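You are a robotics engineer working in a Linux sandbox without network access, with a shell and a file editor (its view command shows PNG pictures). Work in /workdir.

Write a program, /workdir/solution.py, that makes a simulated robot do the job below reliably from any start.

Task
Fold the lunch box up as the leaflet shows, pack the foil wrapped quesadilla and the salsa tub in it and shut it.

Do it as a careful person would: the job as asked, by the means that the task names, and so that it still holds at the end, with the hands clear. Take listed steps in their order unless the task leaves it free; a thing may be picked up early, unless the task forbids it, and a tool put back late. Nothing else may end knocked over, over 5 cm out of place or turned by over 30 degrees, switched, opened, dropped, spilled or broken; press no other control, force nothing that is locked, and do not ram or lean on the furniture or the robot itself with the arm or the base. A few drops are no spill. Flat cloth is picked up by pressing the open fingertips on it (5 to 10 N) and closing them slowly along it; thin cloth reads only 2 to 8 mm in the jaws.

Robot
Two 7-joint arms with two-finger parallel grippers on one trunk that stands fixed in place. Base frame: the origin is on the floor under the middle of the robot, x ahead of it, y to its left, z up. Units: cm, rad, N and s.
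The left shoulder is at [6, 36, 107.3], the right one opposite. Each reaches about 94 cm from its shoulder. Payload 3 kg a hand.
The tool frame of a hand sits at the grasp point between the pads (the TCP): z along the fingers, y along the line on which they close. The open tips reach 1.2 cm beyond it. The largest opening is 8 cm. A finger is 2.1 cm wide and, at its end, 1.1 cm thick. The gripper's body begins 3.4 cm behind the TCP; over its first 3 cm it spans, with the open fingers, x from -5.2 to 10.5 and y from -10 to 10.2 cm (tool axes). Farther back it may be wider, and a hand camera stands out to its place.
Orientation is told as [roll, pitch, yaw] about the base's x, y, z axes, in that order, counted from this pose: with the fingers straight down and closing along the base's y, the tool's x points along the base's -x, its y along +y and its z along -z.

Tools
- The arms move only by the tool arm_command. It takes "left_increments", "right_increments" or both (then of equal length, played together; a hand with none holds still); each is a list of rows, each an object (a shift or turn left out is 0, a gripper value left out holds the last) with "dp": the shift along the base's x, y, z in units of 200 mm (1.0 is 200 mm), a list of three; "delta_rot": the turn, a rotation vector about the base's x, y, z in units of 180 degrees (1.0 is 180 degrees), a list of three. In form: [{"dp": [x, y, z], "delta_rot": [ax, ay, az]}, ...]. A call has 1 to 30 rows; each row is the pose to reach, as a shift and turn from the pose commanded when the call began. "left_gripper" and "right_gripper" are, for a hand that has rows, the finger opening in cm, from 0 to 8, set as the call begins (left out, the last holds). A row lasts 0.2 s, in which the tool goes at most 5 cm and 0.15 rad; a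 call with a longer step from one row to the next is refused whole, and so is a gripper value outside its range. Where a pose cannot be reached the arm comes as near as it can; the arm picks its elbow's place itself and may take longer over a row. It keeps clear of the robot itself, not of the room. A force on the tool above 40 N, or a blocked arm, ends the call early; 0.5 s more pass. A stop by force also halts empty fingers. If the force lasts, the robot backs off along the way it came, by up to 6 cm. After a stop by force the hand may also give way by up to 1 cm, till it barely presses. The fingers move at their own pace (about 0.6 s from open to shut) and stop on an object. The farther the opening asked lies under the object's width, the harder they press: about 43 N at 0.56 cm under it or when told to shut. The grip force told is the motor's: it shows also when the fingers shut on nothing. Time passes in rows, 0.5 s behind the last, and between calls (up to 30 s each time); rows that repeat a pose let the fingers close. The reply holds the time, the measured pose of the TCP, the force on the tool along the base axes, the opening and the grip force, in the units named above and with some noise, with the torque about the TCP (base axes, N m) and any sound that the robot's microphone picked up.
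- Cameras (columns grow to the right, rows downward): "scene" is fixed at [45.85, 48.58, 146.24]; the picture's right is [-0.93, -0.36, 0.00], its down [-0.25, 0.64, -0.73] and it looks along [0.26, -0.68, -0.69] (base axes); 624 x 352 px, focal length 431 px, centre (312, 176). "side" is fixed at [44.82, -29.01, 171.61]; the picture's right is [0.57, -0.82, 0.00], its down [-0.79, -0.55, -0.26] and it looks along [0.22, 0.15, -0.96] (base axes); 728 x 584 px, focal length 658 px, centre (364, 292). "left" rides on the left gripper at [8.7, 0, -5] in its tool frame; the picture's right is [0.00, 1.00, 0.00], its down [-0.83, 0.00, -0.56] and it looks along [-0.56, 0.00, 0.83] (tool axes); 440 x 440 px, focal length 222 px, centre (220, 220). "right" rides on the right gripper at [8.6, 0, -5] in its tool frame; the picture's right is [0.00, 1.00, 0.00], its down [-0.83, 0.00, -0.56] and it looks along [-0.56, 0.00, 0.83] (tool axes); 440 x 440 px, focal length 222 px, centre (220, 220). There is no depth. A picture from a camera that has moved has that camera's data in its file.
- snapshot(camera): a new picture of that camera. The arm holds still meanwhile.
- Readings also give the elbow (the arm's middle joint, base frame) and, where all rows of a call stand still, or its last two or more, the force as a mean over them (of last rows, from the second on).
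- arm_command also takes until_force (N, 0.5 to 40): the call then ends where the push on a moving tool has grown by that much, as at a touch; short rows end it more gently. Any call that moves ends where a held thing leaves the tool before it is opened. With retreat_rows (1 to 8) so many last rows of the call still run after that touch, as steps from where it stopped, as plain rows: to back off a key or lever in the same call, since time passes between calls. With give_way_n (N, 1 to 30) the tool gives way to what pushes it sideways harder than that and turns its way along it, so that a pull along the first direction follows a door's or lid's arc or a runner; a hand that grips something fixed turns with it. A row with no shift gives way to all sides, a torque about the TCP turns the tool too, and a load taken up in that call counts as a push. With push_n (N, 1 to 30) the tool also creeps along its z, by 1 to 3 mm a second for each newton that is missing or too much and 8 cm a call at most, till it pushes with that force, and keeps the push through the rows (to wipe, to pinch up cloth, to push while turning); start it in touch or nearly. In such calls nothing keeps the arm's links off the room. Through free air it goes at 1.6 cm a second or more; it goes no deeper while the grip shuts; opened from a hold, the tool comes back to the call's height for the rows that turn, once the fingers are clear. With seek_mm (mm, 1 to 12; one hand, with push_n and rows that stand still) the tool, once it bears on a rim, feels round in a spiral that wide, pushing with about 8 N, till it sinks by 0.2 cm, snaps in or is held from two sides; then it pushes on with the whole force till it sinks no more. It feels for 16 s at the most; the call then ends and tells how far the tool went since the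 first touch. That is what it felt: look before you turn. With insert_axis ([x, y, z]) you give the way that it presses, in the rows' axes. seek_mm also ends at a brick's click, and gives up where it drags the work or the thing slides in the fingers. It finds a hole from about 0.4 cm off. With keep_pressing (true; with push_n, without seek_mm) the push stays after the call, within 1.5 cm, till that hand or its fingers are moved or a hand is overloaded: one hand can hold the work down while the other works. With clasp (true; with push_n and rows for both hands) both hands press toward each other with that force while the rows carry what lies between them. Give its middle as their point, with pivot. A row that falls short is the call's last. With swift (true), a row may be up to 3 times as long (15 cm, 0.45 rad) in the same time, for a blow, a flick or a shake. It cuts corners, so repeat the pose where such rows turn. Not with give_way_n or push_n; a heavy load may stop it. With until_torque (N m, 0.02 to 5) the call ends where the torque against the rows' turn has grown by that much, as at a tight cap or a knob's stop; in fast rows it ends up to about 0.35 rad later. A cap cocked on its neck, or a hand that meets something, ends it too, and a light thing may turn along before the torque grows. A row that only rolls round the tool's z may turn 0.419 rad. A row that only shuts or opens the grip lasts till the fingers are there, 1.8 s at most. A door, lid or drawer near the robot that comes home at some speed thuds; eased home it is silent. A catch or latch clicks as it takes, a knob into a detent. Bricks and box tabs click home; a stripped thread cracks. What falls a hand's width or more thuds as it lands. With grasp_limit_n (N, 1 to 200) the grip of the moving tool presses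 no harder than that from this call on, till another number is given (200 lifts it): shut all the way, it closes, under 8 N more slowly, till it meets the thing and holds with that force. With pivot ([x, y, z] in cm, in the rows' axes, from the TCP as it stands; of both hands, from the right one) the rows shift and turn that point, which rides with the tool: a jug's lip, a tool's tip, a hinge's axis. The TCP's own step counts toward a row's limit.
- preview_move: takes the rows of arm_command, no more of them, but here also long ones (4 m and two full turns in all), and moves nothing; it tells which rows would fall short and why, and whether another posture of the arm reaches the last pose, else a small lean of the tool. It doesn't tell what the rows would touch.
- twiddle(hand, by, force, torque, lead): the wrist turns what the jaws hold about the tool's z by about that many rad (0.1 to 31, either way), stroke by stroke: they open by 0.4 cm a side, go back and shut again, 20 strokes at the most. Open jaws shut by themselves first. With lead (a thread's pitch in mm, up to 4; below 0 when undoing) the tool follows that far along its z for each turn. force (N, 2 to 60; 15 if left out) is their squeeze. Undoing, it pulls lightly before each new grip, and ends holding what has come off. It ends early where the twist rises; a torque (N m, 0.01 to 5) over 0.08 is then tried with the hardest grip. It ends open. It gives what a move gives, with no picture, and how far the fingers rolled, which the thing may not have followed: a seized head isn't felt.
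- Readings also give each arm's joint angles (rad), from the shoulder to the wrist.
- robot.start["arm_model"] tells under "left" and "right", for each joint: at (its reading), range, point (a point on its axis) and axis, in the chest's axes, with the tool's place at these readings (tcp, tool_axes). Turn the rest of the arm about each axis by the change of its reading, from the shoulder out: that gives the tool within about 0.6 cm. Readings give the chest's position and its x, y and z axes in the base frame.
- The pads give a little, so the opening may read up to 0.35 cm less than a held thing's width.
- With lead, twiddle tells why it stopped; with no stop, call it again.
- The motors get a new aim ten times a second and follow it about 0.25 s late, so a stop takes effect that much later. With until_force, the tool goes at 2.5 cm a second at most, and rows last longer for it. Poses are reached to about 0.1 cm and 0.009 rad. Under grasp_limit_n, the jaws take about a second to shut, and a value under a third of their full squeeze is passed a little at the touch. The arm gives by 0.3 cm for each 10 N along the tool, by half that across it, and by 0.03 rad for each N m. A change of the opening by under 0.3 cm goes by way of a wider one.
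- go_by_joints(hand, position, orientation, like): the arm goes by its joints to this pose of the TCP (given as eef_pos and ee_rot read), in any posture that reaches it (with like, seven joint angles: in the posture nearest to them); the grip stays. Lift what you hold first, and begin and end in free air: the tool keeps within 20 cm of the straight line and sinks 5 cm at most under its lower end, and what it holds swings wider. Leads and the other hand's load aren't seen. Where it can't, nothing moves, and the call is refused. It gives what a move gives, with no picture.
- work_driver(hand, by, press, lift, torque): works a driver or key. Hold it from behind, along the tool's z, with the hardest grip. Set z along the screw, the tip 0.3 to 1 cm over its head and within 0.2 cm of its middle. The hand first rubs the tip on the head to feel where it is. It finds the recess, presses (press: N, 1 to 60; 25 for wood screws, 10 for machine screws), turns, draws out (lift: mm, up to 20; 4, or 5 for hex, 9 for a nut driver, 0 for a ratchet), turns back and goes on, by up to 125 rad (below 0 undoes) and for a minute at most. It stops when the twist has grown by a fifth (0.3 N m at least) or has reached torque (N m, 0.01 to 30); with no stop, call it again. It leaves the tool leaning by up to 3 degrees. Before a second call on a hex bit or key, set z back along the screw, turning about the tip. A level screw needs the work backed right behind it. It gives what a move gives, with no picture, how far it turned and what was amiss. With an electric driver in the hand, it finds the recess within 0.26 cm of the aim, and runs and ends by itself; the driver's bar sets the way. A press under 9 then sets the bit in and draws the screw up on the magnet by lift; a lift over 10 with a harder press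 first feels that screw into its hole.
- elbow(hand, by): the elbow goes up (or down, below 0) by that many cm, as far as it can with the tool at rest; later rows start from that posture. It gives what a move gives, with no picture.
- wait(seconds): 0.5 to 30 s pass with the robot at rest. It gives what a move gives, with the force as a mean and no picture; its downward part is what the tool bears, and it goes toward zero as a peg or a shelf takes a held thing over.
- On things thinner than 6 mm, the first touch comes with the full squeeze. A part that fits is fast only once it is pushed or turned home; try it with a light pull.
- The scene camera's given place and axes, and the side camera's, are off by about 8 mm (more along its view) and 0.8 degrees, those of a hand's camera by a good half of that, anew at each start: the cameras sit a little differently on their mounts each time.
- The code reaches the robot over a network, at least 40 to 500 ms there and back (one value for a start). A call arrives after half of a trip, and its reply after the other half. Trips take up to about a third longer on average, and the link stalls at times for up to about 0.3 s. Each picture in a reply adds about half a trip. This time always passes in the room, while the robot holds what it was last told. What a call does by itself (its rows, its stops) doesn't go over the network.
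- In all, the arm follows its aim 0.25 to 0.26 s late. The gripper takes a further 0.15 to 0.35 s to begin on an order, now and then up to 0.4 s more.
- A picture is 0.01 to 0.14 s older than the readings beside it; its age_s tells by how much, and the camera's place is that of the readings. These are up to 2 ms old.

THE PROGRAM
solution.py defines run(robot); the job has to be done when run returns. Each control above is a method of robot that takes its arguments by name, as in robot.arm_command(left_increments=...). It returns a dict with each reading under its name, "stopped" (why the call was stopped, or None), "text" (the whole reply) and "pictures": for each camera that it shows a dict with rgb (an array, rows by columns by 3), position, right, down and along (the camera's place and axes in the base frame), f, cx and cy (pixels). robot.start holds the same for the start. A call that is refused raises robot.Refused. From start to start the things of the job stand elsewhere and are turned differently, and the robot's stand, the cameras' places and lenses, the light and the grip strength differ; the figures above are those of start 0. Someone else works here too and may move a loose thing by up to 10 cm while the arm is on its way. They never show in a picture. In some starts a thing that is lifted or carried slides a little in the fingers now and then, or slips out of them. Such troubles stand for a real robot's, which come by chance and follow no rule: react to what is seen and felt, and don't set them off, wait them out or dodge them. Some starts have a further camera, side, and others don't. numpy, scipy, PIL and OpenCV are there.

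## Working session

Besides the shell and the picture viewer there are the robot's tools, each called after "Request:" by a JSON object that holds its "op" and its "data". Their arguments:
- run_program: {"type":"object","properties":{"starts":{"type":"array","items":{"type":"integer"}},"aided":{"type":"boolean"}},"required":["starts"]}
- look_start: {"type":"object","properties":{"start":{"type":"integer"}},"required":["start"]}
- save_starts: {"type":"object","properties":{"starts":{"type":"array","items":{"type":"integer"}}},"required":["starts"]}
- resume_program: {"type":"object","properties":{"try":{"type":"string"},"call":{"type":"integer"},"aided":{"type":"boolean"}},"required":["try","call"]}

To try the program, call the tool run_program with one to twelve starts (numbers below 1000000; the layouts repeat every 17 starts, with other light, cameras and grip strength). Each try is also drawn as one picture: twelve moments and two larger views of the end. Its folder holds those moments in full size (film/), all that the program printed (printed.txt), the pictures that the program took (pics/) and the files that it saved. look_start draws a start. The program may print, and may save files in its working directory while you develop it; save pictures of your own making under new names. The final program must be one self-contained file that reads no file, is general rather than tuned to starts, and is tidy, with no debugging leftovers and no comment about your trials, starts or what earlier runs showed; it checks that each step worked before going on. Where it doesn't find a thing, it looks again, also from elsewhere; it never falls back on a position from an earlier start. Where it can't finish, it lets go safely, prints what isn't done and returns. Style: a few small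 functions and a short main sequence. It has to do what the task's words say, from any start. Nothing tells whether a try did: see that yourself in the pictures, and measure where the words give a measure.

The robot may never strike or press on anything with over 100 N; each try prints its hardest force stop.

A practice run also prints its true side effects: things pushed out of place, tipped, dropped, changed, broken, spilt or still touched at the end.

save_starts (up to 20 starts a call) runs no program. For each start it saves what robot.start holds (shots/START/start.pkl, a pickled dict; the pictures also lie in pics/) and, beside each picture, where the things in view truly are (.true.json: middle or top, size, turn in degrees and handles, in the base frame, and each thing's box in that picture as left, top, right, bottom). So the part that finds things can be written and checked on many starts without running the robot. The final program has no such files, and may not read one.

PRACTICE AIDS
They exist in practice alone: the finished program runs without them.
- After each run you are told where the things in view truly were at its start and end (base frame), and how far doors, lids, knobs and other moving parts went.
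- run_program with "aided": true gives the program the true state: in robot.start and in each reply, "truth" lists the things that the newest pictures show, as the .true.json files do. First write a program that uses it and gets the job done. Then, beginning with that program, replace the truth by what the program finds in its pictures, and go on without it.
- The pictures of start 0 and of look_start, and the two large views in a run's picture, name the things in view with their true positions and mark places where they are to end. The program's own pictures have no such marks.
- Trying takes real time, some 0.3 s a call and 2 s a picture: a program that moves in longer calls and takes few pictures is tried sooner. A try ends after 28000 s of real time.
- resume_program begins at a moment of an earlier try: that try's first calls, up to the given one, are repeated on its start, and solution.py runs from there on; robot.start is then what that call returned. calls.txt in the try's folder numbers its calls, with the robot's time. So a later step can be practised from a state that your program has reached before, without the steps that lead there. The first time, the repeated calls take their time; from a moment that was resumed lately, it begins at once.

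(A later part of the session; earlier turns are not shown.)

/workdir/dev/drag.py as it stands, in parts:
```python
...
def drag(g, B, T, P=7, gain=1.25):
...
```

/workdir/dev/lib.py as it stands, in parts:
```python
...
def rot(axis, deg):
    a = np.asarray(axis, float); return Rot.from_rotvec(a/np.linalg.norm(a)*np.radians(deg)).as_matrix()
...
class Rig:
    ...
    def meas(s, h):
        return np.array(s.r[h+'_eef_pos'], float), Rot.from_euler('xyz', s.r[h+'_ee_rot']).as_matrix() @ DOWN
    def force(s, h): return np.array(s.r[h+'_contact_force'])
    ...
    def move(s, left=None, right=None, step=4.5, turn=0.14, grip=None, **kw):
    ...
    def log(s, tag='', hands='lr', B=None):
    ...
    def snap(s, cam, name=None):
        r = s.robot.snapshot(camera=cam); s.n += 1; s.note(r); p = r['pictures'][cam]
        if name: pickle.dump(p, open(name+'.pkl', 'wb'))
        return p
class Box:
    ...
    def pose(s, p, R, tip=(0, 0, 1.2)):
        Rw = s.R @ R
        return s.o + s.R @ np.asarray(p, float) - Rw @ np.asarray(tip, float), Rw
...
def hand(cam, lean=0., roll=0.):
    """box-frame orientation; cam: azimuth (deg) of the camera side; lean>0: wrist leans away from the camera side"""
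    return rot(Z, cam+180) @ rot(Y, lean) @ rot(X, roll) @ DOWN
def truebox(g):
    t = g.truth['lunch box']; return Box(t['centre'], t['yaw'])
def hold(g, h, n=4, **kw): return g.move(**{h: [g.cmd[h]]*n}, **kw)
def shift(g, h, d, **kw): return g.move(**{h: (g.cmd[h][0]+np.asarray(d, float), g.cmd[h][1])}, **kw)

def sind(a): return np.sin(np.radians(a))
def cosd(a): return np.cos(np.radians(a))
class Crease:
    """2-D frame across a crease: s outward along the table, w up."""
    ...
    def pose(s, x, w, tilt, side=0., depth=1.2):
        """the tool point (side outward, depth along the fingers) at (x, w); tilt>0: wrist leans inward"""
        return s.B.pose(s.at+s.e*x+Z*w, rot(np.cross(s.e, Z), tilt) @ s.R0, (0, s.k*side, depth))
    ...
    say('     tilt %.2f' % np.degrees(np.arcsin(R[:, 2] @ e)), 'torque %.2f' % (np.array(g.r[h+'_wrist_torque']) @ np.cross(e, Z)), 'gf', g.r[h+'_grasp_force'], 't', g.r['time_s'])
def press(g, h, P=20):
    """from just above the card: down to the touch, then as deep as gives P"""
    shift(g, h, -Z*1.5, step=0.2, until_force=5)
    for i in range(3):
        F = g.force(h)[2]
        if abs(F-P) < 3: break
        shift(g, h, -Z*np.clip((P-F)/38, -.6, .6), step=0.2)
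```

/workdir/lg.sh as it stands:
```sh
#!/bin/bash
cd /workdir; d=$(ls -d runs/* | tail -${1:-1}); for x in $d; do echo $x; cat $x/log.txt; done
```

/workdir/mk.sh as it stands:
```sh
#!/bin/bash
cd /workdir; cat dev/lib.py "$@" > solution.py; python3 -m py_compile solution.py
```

```bash
cd /workdir; cat > dev/e8.py <<'E'
def run(robot):
    g = Rig(robot); B = truebox(g); h = 'right'
    C = Crease(B, (0, -5.27), (0, 1), 0); r = 30.22
    for k, (tilt, N) in enumerate(((-2.5, 4), (-2.5, 8), (-6, 4))):
        g.move(right=[C.pose(r+0.6, 2, tilt, 4), C.pose(r+0.6, 0.5, tilt, 4)], grip=8)
        press(g, h, 4); g.log('down', 'r', B=B)
        shift(g, h, -B.R[:, 1]*1.5, step=0.1, until_force=3.5); hold(g, h, 3); g.log('touch', 'r', B=B)
        for i in range(2):
            F = g.force(h) @ B.R[:, 1]
            shift(g, h, -B.R[:, 1]*(N-F)/30); hold(g, h, 3); g.log('N', 'r', B=B)
        for dz in (.15, .15, .2, .5, 1, 2):
            p, R = g.cmd[h]; g.move(right=[(p+Z*dz-B.R[:, 1]*dz*0.15, R)]*4); g.log('up', 'r', B=B)
E
./mk.sh dev/drag.py dev/e8.py
```

```text
(no output)
```

Request:
{"op": "resume_program", "data": {"try": "runs/026_start14", "call": 12, "aided": true}}

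```text
start 14: the program ran to its end; ended at 80 s after 43 calls; force stops 0; side effects: lunch front is still touched; picture: runs/027_start14/film.png
truly, at the start (base frame, cm): lunch box middle [46.8, -7.0, 74.1], turned -74.0 degrees; foil wrapped quesadilla middle [40.9, -37.6, 74.8], turned -6.0 degrees; lunch box inside top [47.2, -6.9, 74.3], turned -74.0 degrees; salsa tub middle [51.3, -33.1, 75.0], turned -116.0 degrees; lunch box left wall top middle [43.0, 6.3, 74.1], turned to 0.0 degrees (shut 90.0, open 0.0); lunch box left outer wall middle [43.8, 3.5, 74.1], turned to -0.0 degrees (shut 90.0, open 0.0); lunch box left inner wall middle [42.2, 9.0, 74.1], turned to 0.0 degrees (shut 90.0, open 0.0); lunch box left front ear middle [36.6, 0.8, 74.1], turned to -0.0 degrees (shut 90.0, open 0.0); lunch box right inner wall middle [51.4, -22.9, 74.1], turned to 0.0 degrees (shut 90.0, open 0.0); lunch box left back ear middle [51.3, 5.0, 74.1], turned to 0.0 degrees (shut 90.0, open 0.0); lunch box right wall top middle [50.7, -20.2, 74.1], turned to 0.0 degrees (shut 90.0, open 0.0); lunch box right front ear middle [42.3, -19.0, 74.1], turned to -0.0 degrees (shut 90.0, open 0.0); lunch box front wall middle [39.4, -9.1, 74.1], turned to 0.0 degrees (shut 90.0, open 0.0); green lid middle [41.8, 21.2, 75.2], turned 90.0 degrees; lunch box right outer wall middle [49.9, -17.4, 74.1], turned to -0.0 degrees (shut 90.0, open 0.0); lunch box back wall middle [54.3, -4.8, 74.1], turned to -0.0 degrees (shut 90.0, open 0.0)
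truly, at the end (base frame, cm): lunch box middle [41.4, -10.6, 74.2], turned -90.0 degrees; foil wrapped quesadilla middle [40.9, -37.6, 74.8], turned -6.0 degrees; lunch box inside top [41.8, -10.6, 74.3], turned -90.0 degrees; salsa tub middle [51.3, -33.1, 75.0], turned -116.0 degrees; lunch box front wall middle [33.6, -10.6, 74.2], turned to -0.0 degrees (shut 90.0, open 0.0); lunch box tuck flap middle [64.1, -10.5, 74.2], turned to -0.0 degrees (shut 90.0, open 0.0); lunch box lid middle [56.8, -10.5, 74.2], turned to 0.0 degrees (shut 90.0, open 0.0); lunch box right front ear middle [33.7, -20.8, 74.2], turned to 0.1 degrees (shut 90.0, open 0.0); lunch box left front ear middle [33.7, -0.3, 74.2], turned to 0.0 degrees (shut 90.0, open 0.0); lunch box left lid wing middle [56.9, -1.5, 74.2], turned to 0.0 degrees (shut 90.0, open 0.0); lunch box right lid wing middle [56.9, -19.6, 74.2], turned to 0.0 degrees (shut 90.0, open 0.0); lunch box right outer wall middle [41.4, -21.5, 74.2], turned to 0.0 degrees (shut 90.0, open 0.0); lunch box left outer wall middle [41.3, 0.3, 74.2], turned to -0.0 degrees (shut 90.0, open 0.0); lunch box back wall middle [49.2, -10.6, 74.1], turned to 0.0 degrees (shut 90.0, open 0.0); lunch box right wall top middle [41.4, -24.4, 74.2], turned to 0.4 degrees (shut 90.0, open 0.0); lunch box left wall top middle [41.3, 3.2, 74.2], turned to 0.3 degrees (shut 90.0, open 0.0)
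truly, parts that move: lunch box left wall top turns from 90 (shut) to 0 (open) degrees: 0 at the start, 0 to 0.4 on the way, 0.3 at the end; lunch box left outer wall turns from 90 (shut) to 0 (open) degrees: -0 at the start, -0 to -0 on the way, -0 at the end; lunch box left inner wall turns from 90 (shut) to 0 (open) degrees: 0 at the start, 0 to 0 on the way, -0 at the end; lunch box left front ear turns from 90 (shut) to 0 (open) degrees: -0 at the start, -0 to -0 on the way, 0 at the end; lunch box right inner wall turns from 90 (shut) to 0 (open) degrees: 0 at the start, 0 to 0 on the way, -0 at the end; lunch box left back ear turns from 90 (shut) to 0 (open) degrees: 0 at the start, 0 to 0.1 on the way, 0.1 at the end; lunch box right wall top turns from 90 (shut) to 0 (open) degrees: 0 at the start, 0 to 0.5 on the way, 0.4 at the end; lunch box right front ear turns from 90 (shut) to 0 (open) degrees: -0 at the start, -0 to 0.1 on the way, 0.1 at the end
```

```bash
cd /workdir; ./lg.sh; head -14 runs/026_start14/calls.txt
```

```text
runs/027_start14
[3] down: r[-0.05 21.59 1.39] F[-0.5 -2.6 2.2] g7.99 |  @41.6,-10.5,-90
[5] touch: r[0.03 21.48 1.39] F[-0.0 -0.2 3.7] g8.00 |  @41.6,-10.5,-90
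[7] N: r[0.03 21.45 1.39] F[0.1 1.6 1.3] g7.97 |  @41.6,-10.5,-90
[9] N: r[0.03 21.45 1.37] F[1.1 2.2 4.9] g7.97 e[0.00 0.19 0.00] 0.0d |  @41.6,-10.5,-90
[10] up: r[0.03 21.34 1.40] F[-0.2 0.6 1.5] g7.97 e[0.00 0.10 -0.12] 0.5d |  @41.6,-10.5,-90
[11] up: r[0.03 21.34 1.41] F[0.4 -0.9 -0.4] g7.97 e[0.00 0.12 -0.26] 0.5d |  @41.6,-10.5,-90
[12] up: r[0.03 21.43 1.67] F[0.5 0.3 -0.1] g7.97 e[0.00 0.25 -0.20] 0.5d |  @41.6,-10.5,-90
[13] up: r[0.05 21.27 2.17] F[-0.4 0.4 0.5] g7.97 e[0.02 0.16 -0.20] 0.5d |  @41.6,-10.5,-90
[14] up: r[0.02 21.15 3.16] F[-0.2 -0.1 1.1] g7.97 e[-0.01 0.19 -0.21] 0.5d |  @41.6,-10.5,-90
[15] up: r[0.00 20.98 5.24] F[-0.4 0.2 0.1] g7.97 e[-0.03 0.32 -0.13] 0.5d |  @41.6,-10.5,-90
[17] down: r[0.03 21.74 1.43] F[-0.1 -0.8 1.7] g7.97 |  @41.6,-10.5,-90
[19] touch: r[0.03 21.53 1.48] F[0.7 -1.5 2.2] g7.95 |  @41.6,-10.5,-90
[21] N: r[0.01 21.21 1.48] F[-0.5 -1.3 1.4] g7.98 |  @41.6,-10.5,-90
[23] N: r[0.02 20.89 1.48] F[0.1 -0.6 -0.4] g7.99 |  @41.4,-10.5,-90
[24] up: r[0.02 20.91 1.61] F[0.2 -0.5 -0.6] g7.99 |  @41.4,-10.5,-90
[25] up: r[0.02 20.89 1.75] F[0.5 -0.6 0.3] g7.99 |  @41.4,-10.5,-90
[26] up: r[0.02 20.92 1.93] F[-0.1 0.0 -0.1] g7.99 |  @41.4,-10.5,-90
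[27] up: r[0.13 20.90 2.37] F[0.2 -0.9 0.3] g7.99 e[0.09 0.19 -0.09] 0.5d |  @41.4,-10.5,-90
[28] up: r[0.01 20.73 3.47] F[-0.8 0.5 0.1] g7.99 e[-0.03 0.17 0.01] 0.5d |  @41.4,-10.5,-90
[29] up: r[0.02 20.35 5.46] F[-0.2 -0.1 0.2] g7.99 |  @41.4,-10.5,-90
[31] down: r[-0.01 21.81 1.70] F[0.4 -0.8 1.7] g7.97 |  @41.5,-10.6,-90
[33] touch: r[-0.03 21.10 1.74] F[-0.0 -0.5 2.1] g7.99 |  @41.5,-10.6,-90
[35] N: r[-0.02 21.09 1.74] F[0.4 -0.0 2.7] g7.99 e[0.00 0.17 -0.01] 0.2d |  @41.5,-10.6,-90
[37] N: r[-0.02 21.06 1.73] F[0.5 1.9 2.7] g8.00 e[0.00 0.27 -0.02] 0.3d |  @41.5,-10.6,-90
[38] up: r[-0.13 20.95 1.80] F[-0.0 -0.3 0.0] g8.00 e[-0.11 0.19 -0.10] 0.1d |  @41.3,-10.6,-90
[39] up: r[-0.06 20.96 1.97] F[-1.0 0.6 -0.3] g8.00 e[-0.04 0.22 -0.08] 0.1d |  @41.3,-10.6,-90
[40] up: r[-0.06 20.89 2.09] F[0.1 -0.5 0.8] g8.00 e[-0.04 0.18 -0.16] 0.1d |  @41.3,-10.6,-90
[41] up: r[-0.04 20.71 2.51] F[-0.1 -0.1 0.8] g8.00 e[-0.02 0.07 -0.24] 0.1d |  @41.4,-10.6,-90
[42] up: r[-0.06 20.55 3.51] F[-0.5 -0.4 0.3] g8.00 e[-0.04 0.06 -0.24] 0.1d |  @41.4,-10.6,-90
[43] up: r[-0.05 20.50 5.31] F[-0.3 0.5 0.1] g8.00 e[-0.03 0.31 -0.44] 0.1d |  @41.4,-10.6,-90
1 3.5 s arm_command
2 4.7 s arm_command
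3 6.4 s arm_command
4 9.8 s arm_command
5 10.9 s arm_command
6 13.2 s arm_command
7 16.3 s arm_command
8 17.3 s arm_command
9 19.0 s arm_command
10 20.7 s arm_command
11 22.0 s arm_command
12 23.1 s arm_command
13 24.7 s arm_command
14 26.1 s arm_command
```

```bash
cd /workdir; cat > dev/e8.py <<'E'
def run(robot):
    g = Rig(robot); h = 'right'; r = 30.22; H = hand(-90, -15)
    for k, (tilt, N) in enumerate(((-2.5, 4), (-2.5, 8), (-6, 4))):
        B = truebox(g); C = Crease(B, (0, -5.27), (0, 1), 0)
        g.move(right=[C.pose(r+0.6, 2, tilt, 4), C.pose(r+0.6, 0.5, tilt, 4)], left=B.pose((0, -7.7, 1), H), grip={'right': 8})
        press(g, h, 4); g.log('down', 'r', B=B); z0 = g.meas(h)[0][2]
        shift(g, h, Z*0.12-B.R[:, 1]*1.0, step=0.2); g.log('touch', 'r', B=B)
        press(g, 'left'); g.log('held', B=B)
        shift(g, h, Z*(z0-0.05-g.meas(h)[0][2]))
        for i in range(3):
            F = g.force(h) @ B.R[:, 1]
            if i and abs(F-N) < 1: break
            p, R = g.cmd[h]; g.move(right=[(p-B.R[:, 1]*(N-F)/30, R)]*4); g.log('N', 'r', B=B)
        for dz in (.15, .15, .2, .5, 1, 2):
            p, R = g.cmd[h]; g.move(right=[(p+Z*dz-B.R[:, 1]*dz*0.15, R)]*4); g.log('up', 'r', B=B)
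E
./mk.sh dev/drag.py dev/e8.py
```

```text
(no output)
```

Request:
{"op": "resume_program", "data": {"try": "runs/026_start14", "call": 8, "aided": true}}

```text
start 14: the program ran to its end; ended at 86 s after 51 calls; force stops 0; side effects: lunch front is still touched; lunch flap is still touched; picture: runs/028_start14/film.png
truly, at the start (base frame, cm): lunch box middle [46.8, -7.0, 74.1], turned -74.0 degrees; foil wrapped quesadilla middle [40.9, -37.6, 74.8], turned -6.0 degrees; lunch box inside top [47.2, -6.9, 74.3], turned -74.0 degrees; salsa tub middle [51.3, -33.1, 75.0], turned -116.0 degrees; lunch box left wall top middle [43.0, 6.3, 74.1], turned to 0.0 degrees (shut 90.0, open 0.0); lunch box left outer wall middle [43.8, 3.5, 74.1], turned to -0.0 degrees (shut 90.0, open 0.0); lunch box left inner wall middle [42.2, 9.0, 74.1], turned to 0.0 degrees (shut 90.0, open 0.0); lunch box left front ear middle [36.6, 0.8, 74.1], turned to -0.0 degrees (shut 90.0, open 0.0); lunch box right inner wall middle [51.4, -22.9, 74.1], turned to 0.0 degrees (shut 90.0, open 0.0); lunch box left back ear middle [51.3, 5.0, 74.1], turned to 0.0 degrees (shut 90.0, open 0.0); lunch box right wall top middle [50.7, -20.2, 74.1], turned to 0.0 degrees (shut 90.0, open 0.0); lunch box right front ear middle [42.3, -19.0, 74.1], turned to -0.0 degrees (shut 90.0, open 0.0); lunch box front wall middle [39.4, -9.1, 74.1], turned to 0.0 degrees (shut 90.0, open 0.0); green lid middle [41.8, 21.2, 75.2], turned 90.0 degrees; lunch box right outer wall middle [49.9, -17.4, 74.1], turned to -0.0 degrees (shut 90.0, open 0.0); lunch box back wall middle [54.3, -4.8, 74.1], turned to -0.0 degrees (shut 90.0, open 0.0)
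truly, at the end (base frame, cm): lunch box middle [40.8, -10.6, 74.2], turned -90.0 degrees; foil wrapped quesadilla middle [40.9, -37.6, 74.8], turned -6.0 degrees; lunch box inside top [41.2, -10.6, 74.3], turned -90.0 degrees; salsa tub middle [51.3, -33.1, 75.0], turned -116.0 degrees; lunch box front wall middle [33.0, -10.6, 74.1], turned to 0.4 degrees (shut 90.0, open 0.0); lunch box tuck flap middle [63.1, -10.7, 77.7], turned to 1.7 degrees (shut 90.0, open 0.0); lunch box lid middle [56.1, -10.6, 75.9], turned to 7.5 degrees (shut 90.0, open 0.0); lunch box right front ear middle [33.1, -20.8, 74.2], turned to 0.2 degrees (shut 90.0, open 0.0); lunch box left front ear middle [33.2, -0.3, 74.2], turned to 0.1 degrees (shut 90.0, open 0.0); lunch box right lid wing middle [56.1, -19.7, 76.0], turned to 0.7 degrees (shut 90.0, open 0.0); lunch box left lid wing middle [56.2, -1.6, 76.0], turned to 0.1 degrees (shut 90.0, open 0.0); lunch box right outer wall middle [40.7, -21.5, 74.2], turned to 0.0 degrees (shut 90.0, open 0.0); lunch box left outer wall middle [40.8, 0.3, 74.2], turned to 0.0 degrees (shut 90.0, open 0.0); lunch box back wall middle [48.6, -10.6, 74.5], turned to 5.7 degrees (shut 90.0, open 0.0); lunch box right wall top middle [40.7, -24.4, 74.2], turned to 0.4 degrees (shut 90.0, open 0.0); lunch box left wall top middle [40.8, 3.2, 74.2], turned to 0.3 degrees (shut 90.0, open 0.0)
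truly, parts that move: lunch box left wall top turns from 90 (shut) to 0 (open) degrees: 0 at the start, 0 to 0.4 on the way, 0.3 at the end; lunch box left outer wall turns from 90 (shut) to 0 (open) degrees: -0 at the start, -0 to -0 on the way, 0 at the end; lunch box left inner wall turns from 90 (shut) to 0 (open) degrees: 0 at the start, 0 to 0 on the way, -0 at the end; lunch box left front ear turns from 90 (shut) to 0 (open) degrees: -0 at the start, -0 to 0.1 on the way, 0.1 at the end; lunch box right inner wall turns from 90 (shut) to 0 (open) degrees: 0 at the start, 0 to 0 on the way, -0 at the end; lunch box left back ear turns from 90 (shut) to 0 (open) degrees: 0 at the start, 0 to 0.1 on the way, 0.1 at the end; lunch box right wall top turns from 90 (shut) to 0 (open) degrees: 0 at the start, 0 to 0.5 on the way, 0.4 at the end; lunch box right front ear turns from 90 (shut) to 0 (open) degrees: -0 at the start, -0 to 0.2 on the way, 0.2 at the end
```

```bash
cd /workdir; ./lg.sh
```

```text
runs/028_start14
[4] down: r[0.13 21.60 1.71] F[-0.0 -0.9 1.5] g8.00 |  @41.8,-10.5,-90
[5] touch: r[0.22 20.63 1.79] F[0.1 0.4 0.3] g8.00 |  @41.8,-10.5,-90
[8] held: l[-0.00 -8.11 1.69] F[-5.4 -1.3 19.3] g0.00 e[0.00 0.00 0.69] 0.1d r[0.20 20.62 1.80] F[0.9 -0.5 -0.1] g8.00 |  @41.8,-10.4,-90
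[10] N: r[0.20 20.44 1.74] F[-0.2 1.9 1.8] g8.00 |  @41.8,-10.4,-90
[11] N: r[0.20 20.44 1.74] F[-0.8 1.6 2.8] g8.00 |  @41.8,-10.4,-90
[12] N: r[0.19 20.29 1.71] F[1.4 2.0 2.2] g8.00 |  @41.8,-10.4,-90
[13] up: r[0.27 20.32 1.83] F[0.3 1.0 0.2] g8.00 |  @41.8,-10.4,-90
[14] up: r[0.25 20.31 1.95] F[0.8 -0.3 -0.6] g8.00 |  @41.8,-10.4,-90
[15] up: r[0.23 20.37 2.10] F[0.1 0.5 0.2] g8.00 |  @41.8,-10.4,-90
[16] up: r[0.18 20.22 2.63] F[-0.4 0.3 -0.2] g8.00 |  @41.8,-10.4,-90
[17] up: r[0.18 20.09 3.60] F[-1.3 0.4 0.3] g8.00 |  @41.8,-10.4,-90
[18] up: r[0.16 19.97 5.75] F[0.7 0.4 0.1] g8.00 e[-0.05 0.24 0.11] 0.1d |  @41.8,-10.4,-90
[20] down: r[0.02 21.59 1.41] F[-1.2 -1.2 1.2] g7.99 |  @41.8,-10.4,-90
[21] touch: r[-0.02 20.70 1.43] F[-0.3 -0.4 -0.4] g8.00 e[-0.04 0.11 -0.10] 0.1d |  @41.4,-10.4,-90
[25] held: l[0.19 -8.08 1.69] F[-7.3 -2.5 19.9] g0.00 e[0.01 -0.00 0.82] 0.2d r[-0.03 20.70 1.44] F[-0.2 0.5 -0.4] g8.00 |  @41.4,-10.5,-90
[27] N: r[-0.01 20.67 1.48] F[-0.3 5.5 0.2] g8.00 e[0.00 0.21 0.13] 0.4d |  @41.4,-10.5,-90
[28] N: r[0.00 20.67 1.48] F[-0.5 5.5 -0.1] g8.00 e[0.01 0.29 0.13] 0.4d |  @41.4,-10.5,-90
[29] N: r[0.06 20.59 1.53] F[-0.2 7.0 0.0] g8.00 e[0.07 0.29 0.18] 0.5d |  @41.4,-10.5,-90
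[30] up: r[0.10 20.58 1.75] F[0.7 7.8 0.5] g8.00 e[0.11 0.31 0.25] 0.5d | LID=1 @41.4,-10.5,-90
[31] up: r[0.08 20.59 1.92] F[0.8 6.9 0.2] g8.00 e[0.09 0.34 0.27] 0.5d | BW=1 LID=1 @41.4,-10.5,-90
[32] up: r[0.07 20.58 2.07] F[0.6 7.5 0.1] g8.00 e[0.08 0.36 0.22] 0.5d | BW=1 LID=1 @41.4,-10.5,-90
[33] up: r[0.06 20.48 2.65] F[0.3 10.5 -0.1] g8.00 e[0.07 0.33 0.30] 0.6d | BW=2 LID=3 @41.3,-10.6,-90
[34] up: r[0.03 20.39 3.65] F[0.7 9.8 0.3] g8.00 e[0.04 0.39 0.30] 0.6d | BW=3 LID=5 @41.3,-10.6,-90
[35] up: r[0.02 20.03 5.63] F[0.9 8.6 1.8] g8.00 e[0.03 0.33 0.28] 0.6d | BW=6 LID=8 TF=2 @41.3,-10.6,-90
[38] down: r[-0.03 21.83 1.68] F[-1.3 -0.5 1.4] g8.00 | RLW=1 TF=1 @41.2,-10.4,-90
[39] touch: r[0.05 20.74 1.71] F[-0.8 0.5 0.4] g8.00 e[0.14 -0.11 0.01] 0.3d | RLW=1 TF=1 @40.9,-10.4,-90
[42] held: l[-0.09 -7.78 1.70] F[-5.3 0.2 17.1] g0.00 e[-0.01 -0.01 0.68] 0.1d r[0.03 20.74 1.71] F[0.0 0.8 1.0] g8.00 | RLW=1 TF=1 @40.9,-10.5,-90
[44] N: r[0.03 20.74 1.67] F[1.7 -1.1 3.7] g7.97 | RLW=1 TF=1 @40.9,-10.5,-90
[45] N: r[0.02 20.72 1.66] F[0.4 3.1 2.7] g7.98 e[-0.03 0.29 0.03] 0.5d | RLW=1 TF=1 @40.9,-10.5,-90
[46] up: r[0.08 20.67 1.75] F[-0.4 4.4 -1.4] g7.98 e[0.03 0.26 -0.03] 0.3d | RLW=1 TF=1 @40.9,-10.5,-90
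[47] up: r[0.07 20.64 1.94] F[-0.7 4.3 -0.6] g7.98 e[0.02 0.25 0.01] 0.2d | RLW=1 TF=1 @40.9,-10.5,-90
[48] up: r[0.04 20.64 2.14] F[1.3 4.3 -0.1] g7.98 e[-0.01 0.28 0.01] 0.3d | BW=1 LID=1 RLW=1 TF=1 @40.8,-10.5,-90
[49] up: r[0.07 20.57 2.78] F[0.1 6.3 0.7] g7.98 e[0.02 0.29 0.15] 0.3d | BW=2 LID=2 RLW=1 TF=1 @40.8,-10.5,-90
[50] up: r[0.06 20.52 3.71] F[-0.1 5.0 0.9] g7.98 e[0.01 0.39 0.08] 0.3d | BW=3 LID=3 RLW=1 TF=1 @40.8,-10.6,-90
[51] up: r[0.16 20.11 5.77] F[-0.4 6.4 0.3] g7.98 e[0.11 0.28 0.14] 0.5d | BW=6 LID=8 RLW=1 TF=2 @40.8,-10.6,-90
```

```bash
cd /workdir
python3 - <<'E'
s=open('/workdir/dev/lib.py').read()
s=s[:s.index('def press(')]
s+='''def lowest(R, gap=0.):
    """how far the fingertips reach below the TCP"""
    return -1.2*R[2, 2]+0.9*abs(R[2, 0])+(gap/2+1.1)*abs(R[2, 1])
def stand(B, u, v, w, R, gap=0.):
    """pose with the middle of the tips over (u, v) and their lowest point at w"""
    p, Rw = B.pose((u, v, 0), R); p[2] = B.o[2]+w+lowest(Rw, gap); return p, Rw
def sync(g, h): g.cmd[h] = g.meas(h)
def exact(g, h, pose, tol=0.07, **kw):
    g.move(**{h: pose}, **kw); pose = pose[-1] if isinstance(pose, list) else pose
    if np.linalg.norm(g.meas(h)[0]-pose[0]) > tol: sync(g, h); g.move(**{h: pose})
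def nudge(g, h, d, n=3):
    p, R = g.cmd[h]; return g.move(**{h: [(p+d, R)]*n})
def press(g, h, P=20, above=0.5):
    """from just above the card: down, then as deep as gives P, with no push sideways"""
    shift(g, h, -Z*(above+P/50), step=0.2)
    for i in range(3):
        e = g.force(h)-Z*P
        if np.abs(e).max() < 2.2: break
        nudge(g, h, np.clip(e/[50, 50, 32], -.4, .4))
def pad_on(g, h, C, r, tilt=-4):
    """the outer pad down on the table and against the edge"""
    w = 0.03-1.1*sind(tilt)
    exact(g, h, [C.pose(r+0.7, 3, tilt, 4), C.pose(r+0.7, w+0.2, tilt, 4)], grip=8)
    exact(g, h, [C.pose(r+0.6, w, tilt, 4), C.pose(r-0.4, w, tilt, 4)], step=0.3)
def pad_bear(g, h, C, N=5):
    e = C.B.R @ C.e
    for i in range(4):
        F = g.force(h) @ e if i else 0
        if F > N-1.5: return True
        nudge(g, h, -e*(N-F)/25, 4)
    return False
def arc(g, h, C, r, angles, bow=0.35, roll=lambda a: 0):
    """carry the pad's edge on a circle about the crease, from where it bears"""
    p, R = g.cmd[h]; e = C.B.R @ C.e; T = np.array([0, C.k*4, 1.2]); q = p+R @ T; path = []
    for a in angles:
        rr = r-bow*min(1, a/12); R1 = rot(np.cross(e, Z), roll(a)) @ R
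        path.append((q+e*(rr*cosd(a)-r)+Z*rr*sind(a)-R1 @ (T-[0, 0, np.clip((a-20)/30, 0, 1)]), R1))
    return path
'''
open('/workdir/dev/lib.py','w').write(s)
E
cat > dev/s1.py <<'E'
def crack_front(g):
    B = truebox(g); C = Crease(B, (0, -5.27), (0, 1), 0); r = 30.22; H = hand(-90, -15)
    g.move(right=C.pose(r+0.8, 6, -4, 4), grip=8)
    g.move(left=[stand(B, 0, -7.9, 6, H), stand(B, 0, -7.9, 0.8, H)], grip=0)
    pad_on(g, 'right', C, r); g.log('pad', B=B)
    press(g, 'left'); g.log('held', B=B)
    ok = pad_bear(g, 'right', C); g.log(f'bear {ok}', 'r', B=B)
    path = arc(g, 'right', C, r, [1, 2, 3, 5, 7, 10, 14, 18, 24, 30, 36, 42, 48, 54, 60, 66, 72])
    g.move(right=path[:7]); g.log('up', 'r', B=B)
    g.move(right=path[7:]); g.log('up', B=B); g.snap('scene')
    g.move(right=path[:7:-1]); g.log('back', B=B)
    shift(g, 'right', B.R[:, 1]*3+Z*3)
    p, R = g.cmd['left']; g.move(left=[(p+Z*1.2, R), (p+Z*3.5-B.R[:, 1]*0.5, R), (p+Z*8, R)], step=0.6); g.log('free', B=B)
E
cat > dev/e9.py <<'E'
def run(robot):
    g = Rig(robot); crack_front(g); g.snap('scene')
E
./mk.sh dev/drag.py dev/s1.py dev/e9.py
```

```text
(no output)
```

Request:
{"op": "resume_program", "data": {"try": "runs/024_start14", "call": 5, "aided": true}}

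```text
start 14: the program ran to its end; ended at 43 s after 19 calls; force stops 0; side effects: none; picture: runs/029_start14/film.png
truly, at the start (base frame, cm): lunch box middle [46.8, -7.0, 74.1], turned -74.0 degrees; foil wrapped quesadilla middle [40.9, -37.6, 74.8], turned -6.0 degrees; lunch box inside top [47.2, -6.9, 74.3], turned -74.0 degrees; salsa tub middle [51.3, -33.1, 75.0], turned -116.0 degrees; lunch box left wall top middle [43.0, 6.3, 74.1], turned to 0.0 degrees (shut 90.0, open 0.0); lunch box left outer wall middle [43.8, 3.5, 74.1], turned to -0.0 degrees (shut 90.0, open 0.0); lunch box left inner wall middle [42.2, 9.0, 74.1], turned to 0.0 degrees (shut 90.0, open 0.0); lunch box left front ear middle [36.6, 0.8, 74.1], turned to -0.0 degrees (shut 90.0, open 0.0); lunch box right inner wall middle [51.4, -22.9, 74.1], turned to 0.0 degrees (shut 90.0, open 0.0); lunch box left back ear middle [51.3, 5.0, 74.1], turned to 0.0 degrees (shut 90.0, open 0.0); lunch box right wall top middle [50.7, -20.2, 74.1], turned to 0.0 degrees (shut 90.0, open 0.0); lunch box right front ear middle [42.3, -19.0, 74.1], turned to -0.0 degrees (shut 90.0, open 0.0); lunch box front wall middle [39.4, -9.1, 74.1], turned to 0.0 degrees (shut 90.0, open 0.0); green lid middle [41.8, 21.2, 75.2], turned 90.0 degrees; lunch box right outer wall middle [49.9, -17.4, 74.1], turned to -0.0 degrees (shut 90.0, open 0.0); lunch box back wall middle [54.3, -4.8, 74.1], turned to -0.0 degrees (shut 90.0, open 0.0)
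truly, at the end (base frame, cm): lunch box middle [41.3, -10.3, 74.2], turned -90.0 degrees; foil wrapped quesadilla middle [40.9, -37.6, 74.8], turned -6.0 degrees; lunch box inside top [41.7, -10.3, 74.3], turned -90.0 degrees; salsa tub middle [51.3, -33.1, 75.0], turned -116.0 degrees; lunch box front wall middle [33.5, -10.3, 74.2], turned to 0.4 degrees (shut 90.0, open 0.0); lunch box right front ear middle [33.6, -20.6, 74.2], turned to 0.1 degrees (shut 90.0, open 0.0); lunch box left front ear middle [33.6, -0.1, 74.2], turned to 0.0 degrees (shut 90.0, open 0.0); lunch box right outer wall middle [41.3, -21.2, 74.2], turned to 0.1 degrees (shut 90.0, open 0.0); lunch box left outer wall middle [41.3, 0.6, 74.2], turned to 0.1 degrees (shut 90.0, open 0.0); lunch box tuck flap middle [64.0, -10.4, 74.2], turned to 1.1 degrees (shut 90.0, open 0.0); lunch box lid middle [56.7, -10.3, 74.2], turned to -0.5 degrees (shut 90.0, open 0.0); lunch box back wall middle [49.1, -10.3, 74.2], turned to -0.3 degrees (shut 90.0, open 0.0); lunch box right wall top middle [41.3, -24.1, 74.2], turned to 0.4 degrees (shut 90.0, open 0.0); lunch box left wall top middle [41.3, 3.4, 74.2], turned to 0.4 degrees (shut 90.0, open 0.0); lunch box left lid wing middle [56.8, -1.3, 74.2], turned to 0.0 degrees (shut 90.0, open 0.0); lunch box right lid wing middle [56.8, -19.4, 74.2], turned to 0.0 degrees (shut 90.0, open 0.0)
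truly, parts that move: lunch box left wall top turns from 90 (shut) to 0 (open) degrees: 0 at the start, 0 to 0.4 on the way, 0.4 at the end; lunch box left outer wall turns from 90 (shut) to 0 (open) degrees: -0 at the start, -0 to 0.1 on the way, 0.1 at the end; lunch box left inner wall turns from 90 (shut) to 0 (open) degrees: 0 at the start, 0 to 0 on the way, -0 at the end; lunch box left front ear turns from 90 (shut) to 0 (open) degrees: -0 at the start, -0 to -0 on the way, 0 at the end; lunch box right inner wall turns from 90 (shut) to 0 (open) degrees: 0 at the start, 0 to 0 on the way, -0 at the end; lunch box left back ear turns from 90 (shut) to 0 (open) degrees: 0 at the start, 0 to 0.1 on the way, 0.1 at the end; lunch box right wall top turns from 90 (shut) to 0 (open) degrees: 0 at the start, 0 to 0.5 on the way, 0.4 at the end; lunch box right front ear turns from 90 (shut) to 0 (open) degrees: -0 at the start, -0 to 0.1 on the way, 0.1 at the end
```

```bash
cd /workdir; ./lg.sh
```

```text
runs/029_start14
[6] pad: l[0.12 -8.00 2.34] F[-0.9 -0.1 1.5] g0.00 e[0.12 0.21 0.15] 0.3d r[0.06 20.62 1.53] F[2.5 -0.3 3.3] g8.01 |  @41.3,-10.5,-90
[10] held: l[0.12 -8.05 1.69] F[-2.0 -0.3 18.8] g0.00 e[0.28 0.22 1.06] 0.3d r[0.04 20.62 1.53] F[1.8 0.3 1.8] g8.01 |  @41.3,-10.5,-90
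[12] bear True: r[-0.02 20.59 1.66] F[0.4 5.7 -0.6] g8.01 e[-0.02 0.21 0.08] 0.3d |  @41.3,-10.5,-90
[13] up: r[-0.20 18.95 8.83] F[0.7 -0.1 -0.3] g8.01 e[-0.20 -0.19 0.02] 0.2d | FW=1 LID=-1 TF=1 @41.3,-10.4,-90 tilt1
[14] up: l[0.13 -8.09 1.69] F[-2.6 -2.3 17.6] g0.00 e[0.29 0.18 1.06] 0.4d r[-0.20 -0.40 28.93] F[-0.7 0.1 -0.2] g8.01 e[-0.20 0.28 -0.06] 0.3d | FW=1 LID=-1? TF=1? @41.3,-10.4,-90 tilt1
[16] back: l[0.13 -8.08 1.68] F[-1.5 -1.7 18.2] g0.00 e[0.29 0.19 1.05] 0.4d r[-0.50 17.39 13.37] F[0.2 0.2 -0.2] g8.01 e[-0.50 -0.04 -0.23] 0.3d | FW=1 LID=-1 TF=1 @41.3,-10.4,-90 tilt1
[18] free: l[-0.06 -8.23 8.88] F[-0.5 0.1 -0.6] g0.00 e[0.10 0.04 0.25] 0.3d r[-0.48 20.47 16.42] F[0.8 0.8 -0.3] g8.01 e[-0.48 0.04 -0.18] 0.4d | TF=1 @41.3,-10.3,-90
```

```bash
cd /workdir; cat > dev/e9.py <<'E'
def run(robot):
    g = Rig(robot); h = 'right'; r = 30.22; H = hand(-90, -15)
    for k in range(3):
        B = truebox(g); C = Crease(B, (0, -5.27), (0, 1), 0); e = B.R[:, 1]
        g.move(left=stand(B, 0, -7.9, 0.8, H))
        pad_on(g, h, C, r); press(g, 'left')
        nudge(g, h, -Z*0.1)
        for i in range(4):
            F = g.force(h) if i else Z*3
            if F @ e > 3.5 and F[2] > 1: break
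            nudge(g, h, -e*(5-F @ e)/30+Z*(F[2]-3)/40, 4); g.log('bear', 'r', B=B)
        path = arc(g, h, C, r, [.3, .6, 1, 1.5, 2, 3, 4, 6, 8, 11, 14, 18])
        if k == 0:
            for p in path: g.move(right=[p]*3); g.log('up', 'r', B=B)
        else:
            g.move(right=path+path[-1:]*3, step=0.5 if k == 1 else 3); g.log('up', 'r', B=B)
        shift(g, h, e*3); shift(g, 'left', Z*1.5)
E
./mk.sh dev/drag.py dev/s1.py dev/e9.py
```

```text
(no output)
```

Request:
{"op": "resume_program", "data": {"try": "runs/029_start14", "call": 8, "aided": true}}

```text
start 14: the program ran to its end; ended at 97 s after 58 calls; force stops 0; side effects: none; picture: runs/030_start14/film.png
truly, at the start (base frame, cm): lunch box middle [46.8, -7.0, 74.1], turned -74.0 degrees; foil wrapped quesadilla middle [40.9, -37.6, 74.8], turned -6.0 degrees; lunch box inside top [47.2, -6.9, 74.3], turned -74.0 degrees; salsa tub middle [51.3, -33.1, 75.0], turned -116.0 degrees; lunch box left wall top middle [43.0, 6.3, 74.1], turned to 0.0 degrees (shut 90.0, open 0.0); lunch box left outer wall middle [43.8, 3.5, 74.1], turned to -0.0 degrees (shut 90.0, open 0.0); lunch box left inner wall middle [42.2, 9.0, 74.1], turned to 0.0 degrees (shut 90.0, open 0.0); lunch box left front ear middle [36.6, 0.8, 74.1], turned to -0.0 degrees (shut 90.0, open 0.0); lunch box right inner wall middle [51.4, -22.9, 74.1], turned to 0.0 degrees (shut 90.0, open 0.0); lunch box left back ear middle [51.3, 5.0, 74.1], turned to 0.0 degrees (shut 90.0, open 0.0); lunch box right wall top middle [50.7, -20.2, 74.1], turned to 0.0 degrees (shut 90.0, open 0.0); lunch box right front ear middle [42.3, -19.0, 74.1], turned to -0.0 degrees (shut 90.0, open 0.0); lunch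 box front wall middle [39.4, -9.1, 74.1], turned to 0.0 degrees (shut 90.0, open 0.0); green lid middle [41.8, 21.2, 75.2], turned 90.0 degrees; lunch box right outer wall middle [49.9, -17.4, 74.1], turned to -0.0 degrees (shut 90.0, open 0.0); lunch box back wall middle [54.3, -4.8, 74.1], turned to -0.0 degrees (shut 90.0, open 0.0)
truly, at the end (base frame, cm): lunch box middle [40.2, -10.4, 74.2], turned -91.0 degrees; foil wrapped quesadilla middle [40.9, -37.6, 74.8], turned -6.0 degrees; lunch box inside top [40.6, -10.4, 74.3], turned -91.0 degrees; salsa tub middle [51.3, -33.1, 75.0], turned -116.0 degrees; lunch box front wall middle [32.5, -10.3, 74.2], turned to 0.1 degrees (shut 90.0, open 0.0); lunch box left front ear middle [32.7, 0.0, 74.2], turned to 0.1 degrees (shut 90.0, open 0.0); lunch box tuck flap middle [62.9, -10.6, 74.2], turned to 0.7 degrees (shut 90.0, open 0.0); lunch box right front ear middle [32.4, -20.6, 74.2], turned to 0.1 degrees (shut 90.0, open 0.0); lunch box lid middle [55.7, -10.5, 74.2], turned to -0.1 degrees (shut 90.0, open 0.0); lunch box left outer wall middle [40.3, 0.5, 74.2], turned to 0.2 degrees (shut 90.0, open 0.0); lunch box right outer wall middle [40.1, -21.3, 74.2], turned to 0.2 degrees (shut 90.0, open 0.0); lunch box right lid wing middle [55.7, -19.6, 74.2], turned to 0.0 degrees (shut 90.0, open 0.0); lunch box left lid wing middle [55.9, -1.5, 74.2], turned to 0.0 degrees (shut 90.0, open 0.0); lunch box back wall middle [48.0, -10.5, 74.2], turned to -0.1 degrees (shut 90.0, open 0.0); lunch box left wall top middle [40.4, 3.4, 74.2], turned to 0.3 degrees (shut 90.0, open 0.0); lunch box right wall top middle [40.1, -24.2, 74.2], turned to 0.4 degrees (shut 90.0, open 0.0)
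truly, parts that move: lunch box left wall top turns from 90 (shut) to 0 (open) degrees: 0 at the start, 0 to 0.4 on the way, 0.3 at the end; lunch box left outer wall turns from 90 (shut) to 0 (open) degrees: -0 at the start, -0 to 0.2 on the way, 0.2 at the end; lunch box left inner wall turns from 90 (shut) to 0 (open) degrees: 0 at the start, 0 to 0 on the way, -0 at the end; lunch box left front ear turns from 90 (shut) to 0 (open) degrees: -0 at the start, -0 to 0.1 on the way, 0.1 at the end; lunch box right inner wall turns from 90 (shut) to 0 (open) degrees: 0 at the start, 0 to 0 on the way, -0 at the end; lunch box left back ear turns from 90 (shut) to 0 (open) degrees: 0 at the start, 0 to 0.1 on the way, 0.1 at the end; lunch box right wall top turns from 90 (shut) to 0 (open) degrees: 0 at the start, 0 to 0.5 on the way, 0.4 at the end; lunch box right front ear turns from 90 (shut) to 0 (open) degrees: -0 at the start, -0 to 0.1 on the way, 0.1 at the end
```

```bash
cd /workdir; ./lg.sh
```

```text
runs/030_start14
[10] bear: r[0.05 20.60 1.52] F[-0.9 5.6 0.0] g8.00 |  @41.3,-10.5,-90
[11] bear: r[0.05 20.61 1.50] F[0.8 1.8 3.1] g8.00 e[0.05 0.11 0.09] 0.7d |  @41.3,-10.5,-90
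[12] bear: r[0.06 20.59 1.50] F[-0.9 7.2 2.3] g8.00 e[0.06 0.20 0.09] 0.7d |  @41.3,-10.5,-90
[13] up: r[0.10 20.58 1.51] F[1.6 4.5 0.7] g8.00 e[0.10 0.20 -0.06] 0.4d |  @41.3,-10.5,-90
[14] up: r[0.10 20.58 1.75] F[0.1 7.6 0.2] g8.00 e[0.10 0.21 0.02] 0.4d |  @41.3,-10.5,-90
[15] up: r[0.10 20.56 1.96] F[0.0 5.9 0.1] g8.00 e[0.10 0.20 0.02] 0.3d | BW=1 LID=1 @41.3,-10.5,-90
[16] up: r[0.11 20.58 2.16] F[-1.0 5.4 0.1] g8.00 e[0.11 0.24 -0.04] 0.3d | BW=1 LID=1 @41.3,-10.5,-90
[17] up: r[0.12 20.53 2.42] F[0.5 5.0 0.6] g8.00 e[0.12 0.22 -0.04] 0.3d | BW=1 LID=2 @41.3,-10.5,-90
[18] up: r[0.12 20.53 2.91] F[0.2 7.0 0.1] g8.00 e[0.12 0.27 -0.08] 0.3d | BW=2 LID=2 @41.3,-10.5,-90
[19] up: r[0.10 20.48 3.51] F[1.0 6.2 0.0] g8.00 e[0.10 0.28 -0.00] 0.3d | BW=3 LID=4 @41.3,-10.5,-90
[20] up: r[0.10 20.35 4.51] F[0.9 3.7 0.5] g8.00 e[0.10 0.30 -0.04] 0.3d | BW=4 FW=1 LID=5 TF=1 @41.3,-10.5,-90 tilt1
[21] up: r[0.12 20.12 5.53] F[-0.6 6.9 0.9] g8.00 e[0.12 0.26 -0.05] 0.5d | BW=6 LID=7 TF=2 @41.3,-10.5,-90
[22] up: r[0.10 19.68 7.18] F[0.2 5.8 1.3] g8.00 e[0.10 0.16 0.06] 0.6d | BW=8 LID=10 TF=3 @41.3,-10.5,-90
[23] up: r[0.14 19.14 8.74] F[-1.0 5.3 0.7] g8.00 e[0.14 -0.01 0.10] 0.4d | BW=10 FW=1 LID=12 TF=4 @41.3,-10.5,-90 tilt1
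[24] up: r[0.06 18.55 10.57] F[0.0 0.0 -0.1] g8.00 | TF=1 @41.3,-10.5,-90
[37] bear: r[0.00 20.67 1.55] F[-0.3 4.8 0.3] g8.00 e[0.00 0.19 0.07] 0.2d |  @40.9,-10.5,-90
[38] bear: r[0.00 20.67 1.54] F[-1.1 4.9 1.4] g8.00 e[0.00 0.20 0.12] 0.2d |  @40.9,-10.5,-90
[40] up: r[-0.18 18.57 10.50] F[-0.0 -0.1 0.7] g8.00 e[-0.18 -0.09 -0.15] 0.3d | FW=1 LID=-1 TF=1 @40.9,-10.5,-90 tilt1
[52] bear: r[0.01 20.61 1.53] F[0.7 2.5 0.8] g7.99 | TF=1 @40.4,-10.4,-91
[53] bear: r[0.01 20.54 1.51] F[-0.5 1.9 1.9] g7.99 e[0.01 0.15 0.08] 0.6d | TF=1 @40.4,-10.4,-91
[54] bear: r[0.01 20.54 1.49] F[0.3 2.3 3.9] g7.99 e[0.01 0.25 0.09] 0.7d | TF=1 @40.4,-10.4,-91
[55] bear: r[0.06 20.46 1.49] F[0.2 7.2 0.8] g7.99 e[0.06 0.26 0.07] 0.6d | TF=1 @40.3,-10.4,-91
[56] up: r[0.01 18.30 10.50] F[0.7 0.1 0.1] g7.99 e[0.01 -0.09 -0.15] 0.3d | TF=1 @40.2,-10.4,-91
```

```bash
cd /workdir
cat > dev/s1.py <<'E'
def pad_on(g, h, C, r, tilt=-4):
    """the outer pad down on the table and against the edge"""
    w = 0.03-1.1*sind(tilt)
    exact(g, h, [C.pose(r+0.7, 3, tilt, 4), C.pose(r+0.7, w+0.2, tilt, 4)], grip=8)
    exact(g, h, [C.pose(r+0.6, w, tilt, 4), C.pose(r-0.4, w, tilt, 4)], step=0.3)
def pry(g, h, C, r, N, top=34):
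    e = C.B.R @ C.e; F = Z*2
    for i in range(4):
        nudge(g, h, -e*(6-F @ e)/30+Z*(F[2]-3)/40, 4); F = g.force(h)
        if F @ e > 4 and F[2] > 0.5: break
    g.log('bear', h[0], B=C.B)
    q0 = g.meas(h)[0]; a0 = 0
    for a in (4, 8, 13, 19, 26, top):
        ax = e*cosd(a0)+Z*sind(a0); n = g.force(h) @ ax
        if n < 2: return False
        want = N if a0 else 7
        off = g.cmd[h][0]-g.meas(h)[0]; q = q0+e*r*(cosd(a)-1)+Z*r*sind(a)
        deep = -off @ ax+(want-n)/30
        ax = e*cosd(a)+Z*sind(a)
        d = e*r*(cosd(a)-cosd(a0))+Z*r*(sind(a)-sind(a0))-ax*(want-n)/30
        p, R = g.cmd[h]; g.move(**{h: [(p+d/2, R)]+[(p+d, R)]*3}); g.log(f'up {a} n{n:.1f}', h[0], B=C.B); a0 = a
    return True
E
cat > dev/e9.py <<'E'
def run(robot):
    g = Rig(robot); h = 'left'; r = 4.93; H = hand(0)
    B = truebox(g); C = Crease(B, (3.5, -5.27), (0, -1), 180)
    g.move(right=[stand(B, 3.5, 17, 8, H), stand(B, 3.5, 17, 0.8, H)], grip=0)
    pad_on(g, h, C, r); press(g, 'right', 25); g.log('held', B=B)
    pry(g, h, C, r, 12); g.log('end', B=B)
    shift(g, h, -B.R[:, 1]*2+Z); g.log('free', B=B)
E
./mk.sh dev/drag.py dev/s1.py dev/e9.py
```

```text
(no output)
```

Request:
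{"op": "resume_program", "data": {"try": "runs/024_start14", "call": 5, "aided": true}}

```text
start 14: the program crashed; ended at 17 s after 5 calls; force stops 0; side effects: none; picture: runs/031_start14/film.png
truly, at the start (base frame, cm): lunch box middle [46.8, -7.0, 74.1], turned -74.0 degrees; foil wrapped quesadilla middle [40.9, -37.6, 74.8], turned -6.0 degrees; lunch box inside top [47.2, -6.9, 74.3], turned -74.0 degrees; salsa tub middle [51.3, -33.1, 75.0], turned -116.0 degrees; lunch box left wall top middle [43.0, 6.3, 74.1], turned to 0.0 degrees (shut 90.0, open 0.0); lunch box left outer wall middle [43.8, 3.5, 74.1], turned to -0.0 degrees (shut 90.0, open 0.0); lunch box left inner wall middle [42.2, 9.0, 74.1], turned to 0.0 degrees (shut 90.0, open 0.0); lunch box left front ear middle [36.6, 0.8, 74.1], turned to -0.0 degrees (shut 90.0, open 0.0); lunch box right inner wall middle [51.4, -22.9, 74.1], turned to 0.0 degrees (shut 90.0, open 0.0); lunch box left back ear middle [51.3, 5.0, 74.1], turned to 0.0 degrees (shut 90.0, open 0.0); lunch box right wall top middle [50.7, -20.2, 74.1], turned to 0.0 degrees (shut 90.0, open 0.0); lunch box right front ear middle [42.3, -19.0, 74.1], turned to -0.0 degrees (shut 90.0, open 0.0); lunch box front wall middle [39.4, -9.1, 74.1], turned to 0.0 degrees (shut 90.0, open 0.0); green lid middle [41.8, 21.2, 75.2], turned 90.0 degrees; lunch box right outer wall middle [49.9, -17.4, 74.1], turned to -0.0 degrees (shut 90.0, open 0.0); lunch box back wall middle [54.3, -4.8, 74.1], turned to -0.0 degrees (shut 90.0, open 0.0)
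truly, at the end (base frame, cm): lunch box middle [41.8, -10.5, 74.2], turned -90.0 degrees; foil wrapped quesadilla middle [40.9, -37.6, 74.8], turned -6.0 degrees; lunch box inside top [42.2, -10.5, 74.3], turned -90.0 degrees; salsa tub middle [51.3, -33.1, 75.0], turned -116.0 degrees; lunch box lid middle [57.2, -10.5, 74.2], turned to -0.0 degrees (shut 90.0, open 0.0); lunch box right lid wing middle [57.3, -19.5, 74.2], turned to 0.0 degrees (shut 90.0, open 0.0); lunch box tuck flap middle [64.5, -10.5, 74.1], turned to -0.0 degrees (shut 90.0, open 0.0); lunch box left outer wall middle [41.8, 0.4, 74.2], turned to -0.0 degrees (shut 90.0, open 0.0); lunch box left wall top middle [41.8, 3.3, 74.2], turned to 0.4 degrees (shut 90.0, open 0.0); lunch box left inner wall middle [41.8, 6.2, 74.2], turned to -0.0 degrees (shut 90.0, open 0.0); lunch box left front ear middle [34.1, -0.2, 74.2], turned to 0.0 degrees (shut 90.0, open 0.0); lunch box back wall middle [49.6, -10.5, 74.2], turned to 0.0 degrees (shut 90.0, open 0.0); lunch box left back ear middle [49.5, -0.2, 74.2], turned to 0.1 degrees (shut 90.0, open 0.0); lunch box right back ear middle [49.4, -20.7, 74.2], turned to 0.1 degrees (shut 90.0, open 0.0); lunch box left lid wing middle [57.4, -1.5, 74.2], turned to 0.0 degrees (shut 90.0, open 0.0); lunch box front wall middle [34.0, -10.4, 74.2], turned to 0.1 degrees (shut 90.0, open 0.0)
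truly, parts that move: lunch box left wall top turns from 90 (shut) to 0 (open) degrees: 0 at the start, 0 to 0.4 on the way, 0.4 at the end; lunch box left outer wall turns from 90 (shut) to 0 (open) degrees: -0 at the start, -0 to -0 on the way, -0 at the end; lunch box left inner wall turns from 90 (shut) to 0 (open) degrees: 0 at the start, 0 to 0 on the way, -0 at the end; lunch box left front ear turns from 90 (shut) to 0 (open) degrees: -0 at the start, -0 to -0 on the way, 0 at the end; lunch box right inner wall turns from 90 (shut) to 0 (open) degrees: 0 at the start, 0 to 0 on the way, -0 at the end; lunch box left back ear turns from 90 (shut) to 0 (open) degrees: 0 at the start, 0 to 0.1 on the way, 0.1 at the end; lunch box right wall top turns from 90 (shut) to 0 (open) degrees: 0 at the start, 0 to 0.5 on the way, 0.5 at the end; lunch box right front ear turns from 90 (shut) to 0 (open) degrees: -0 at the start, -0 to 0.1 on the way, 0.1 at the end
Traceback (most recent call last):
  File "solution.py", line 191, in run
    pad_on(g, h, C, r); press(g, 'right', 25); g.log('held', B=B)
    ~~~~~~^^^^^^^^^^^^
  File "solution.py", line 169, in pad_on
    exact(g, h, [C.pose(r+0.6, w, tilt, 4), C.pose(r-0.4, w, tilt, 4)], step=0.3)
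    ~~~~~^^^^^^^^^^^^^^^^^^^^^^^^^^^^^^^^^^^^^^^^^^^^^^^^^^^^^^^^^^^^^^^^^^^^^^^^
  File "solution.py", line 115, in exact
    g.move(**{h: pose}, **kw); pose = pose[-1] if isinstance(pose, list) else pose
    ~~~~~~^^^^^^^^^^^^^^^^^^^
  File "solution.py", line 47, in move
    s.r = s.robot.arm_command(**a); s.n += 1; s.note(s.r)
          ~~~~~~~~~~~~~~~~~~~^^^^^
Refused: row 1 steps farther than a row can; nothing moved
```

```bash
cd /workdir; ./lg.sh
```

```text
runs/031_start14
   NOTE left hand out of reach, approached as far as the arm can: row 1 (row 1: the arm would meet the other arm; short by 3.8 cm and 0.017 rad)
   short by [ 6.57 14.03  5.33]
   NOTE left hand out of reach, approached as far as the arm can: row 1 (row 1: the arm would meet the other arm; short by 3.8 cm and 0.017 rad)
   short by [ 6.48 13.93  5.34]
   NOTE left hand out of reach, approached as far as the arm can: row 1 (row 1: the arm would meet the other arm; short by 0.3 cm and 0.0 rad)
   short by [3.48 7.6  3.02]
```

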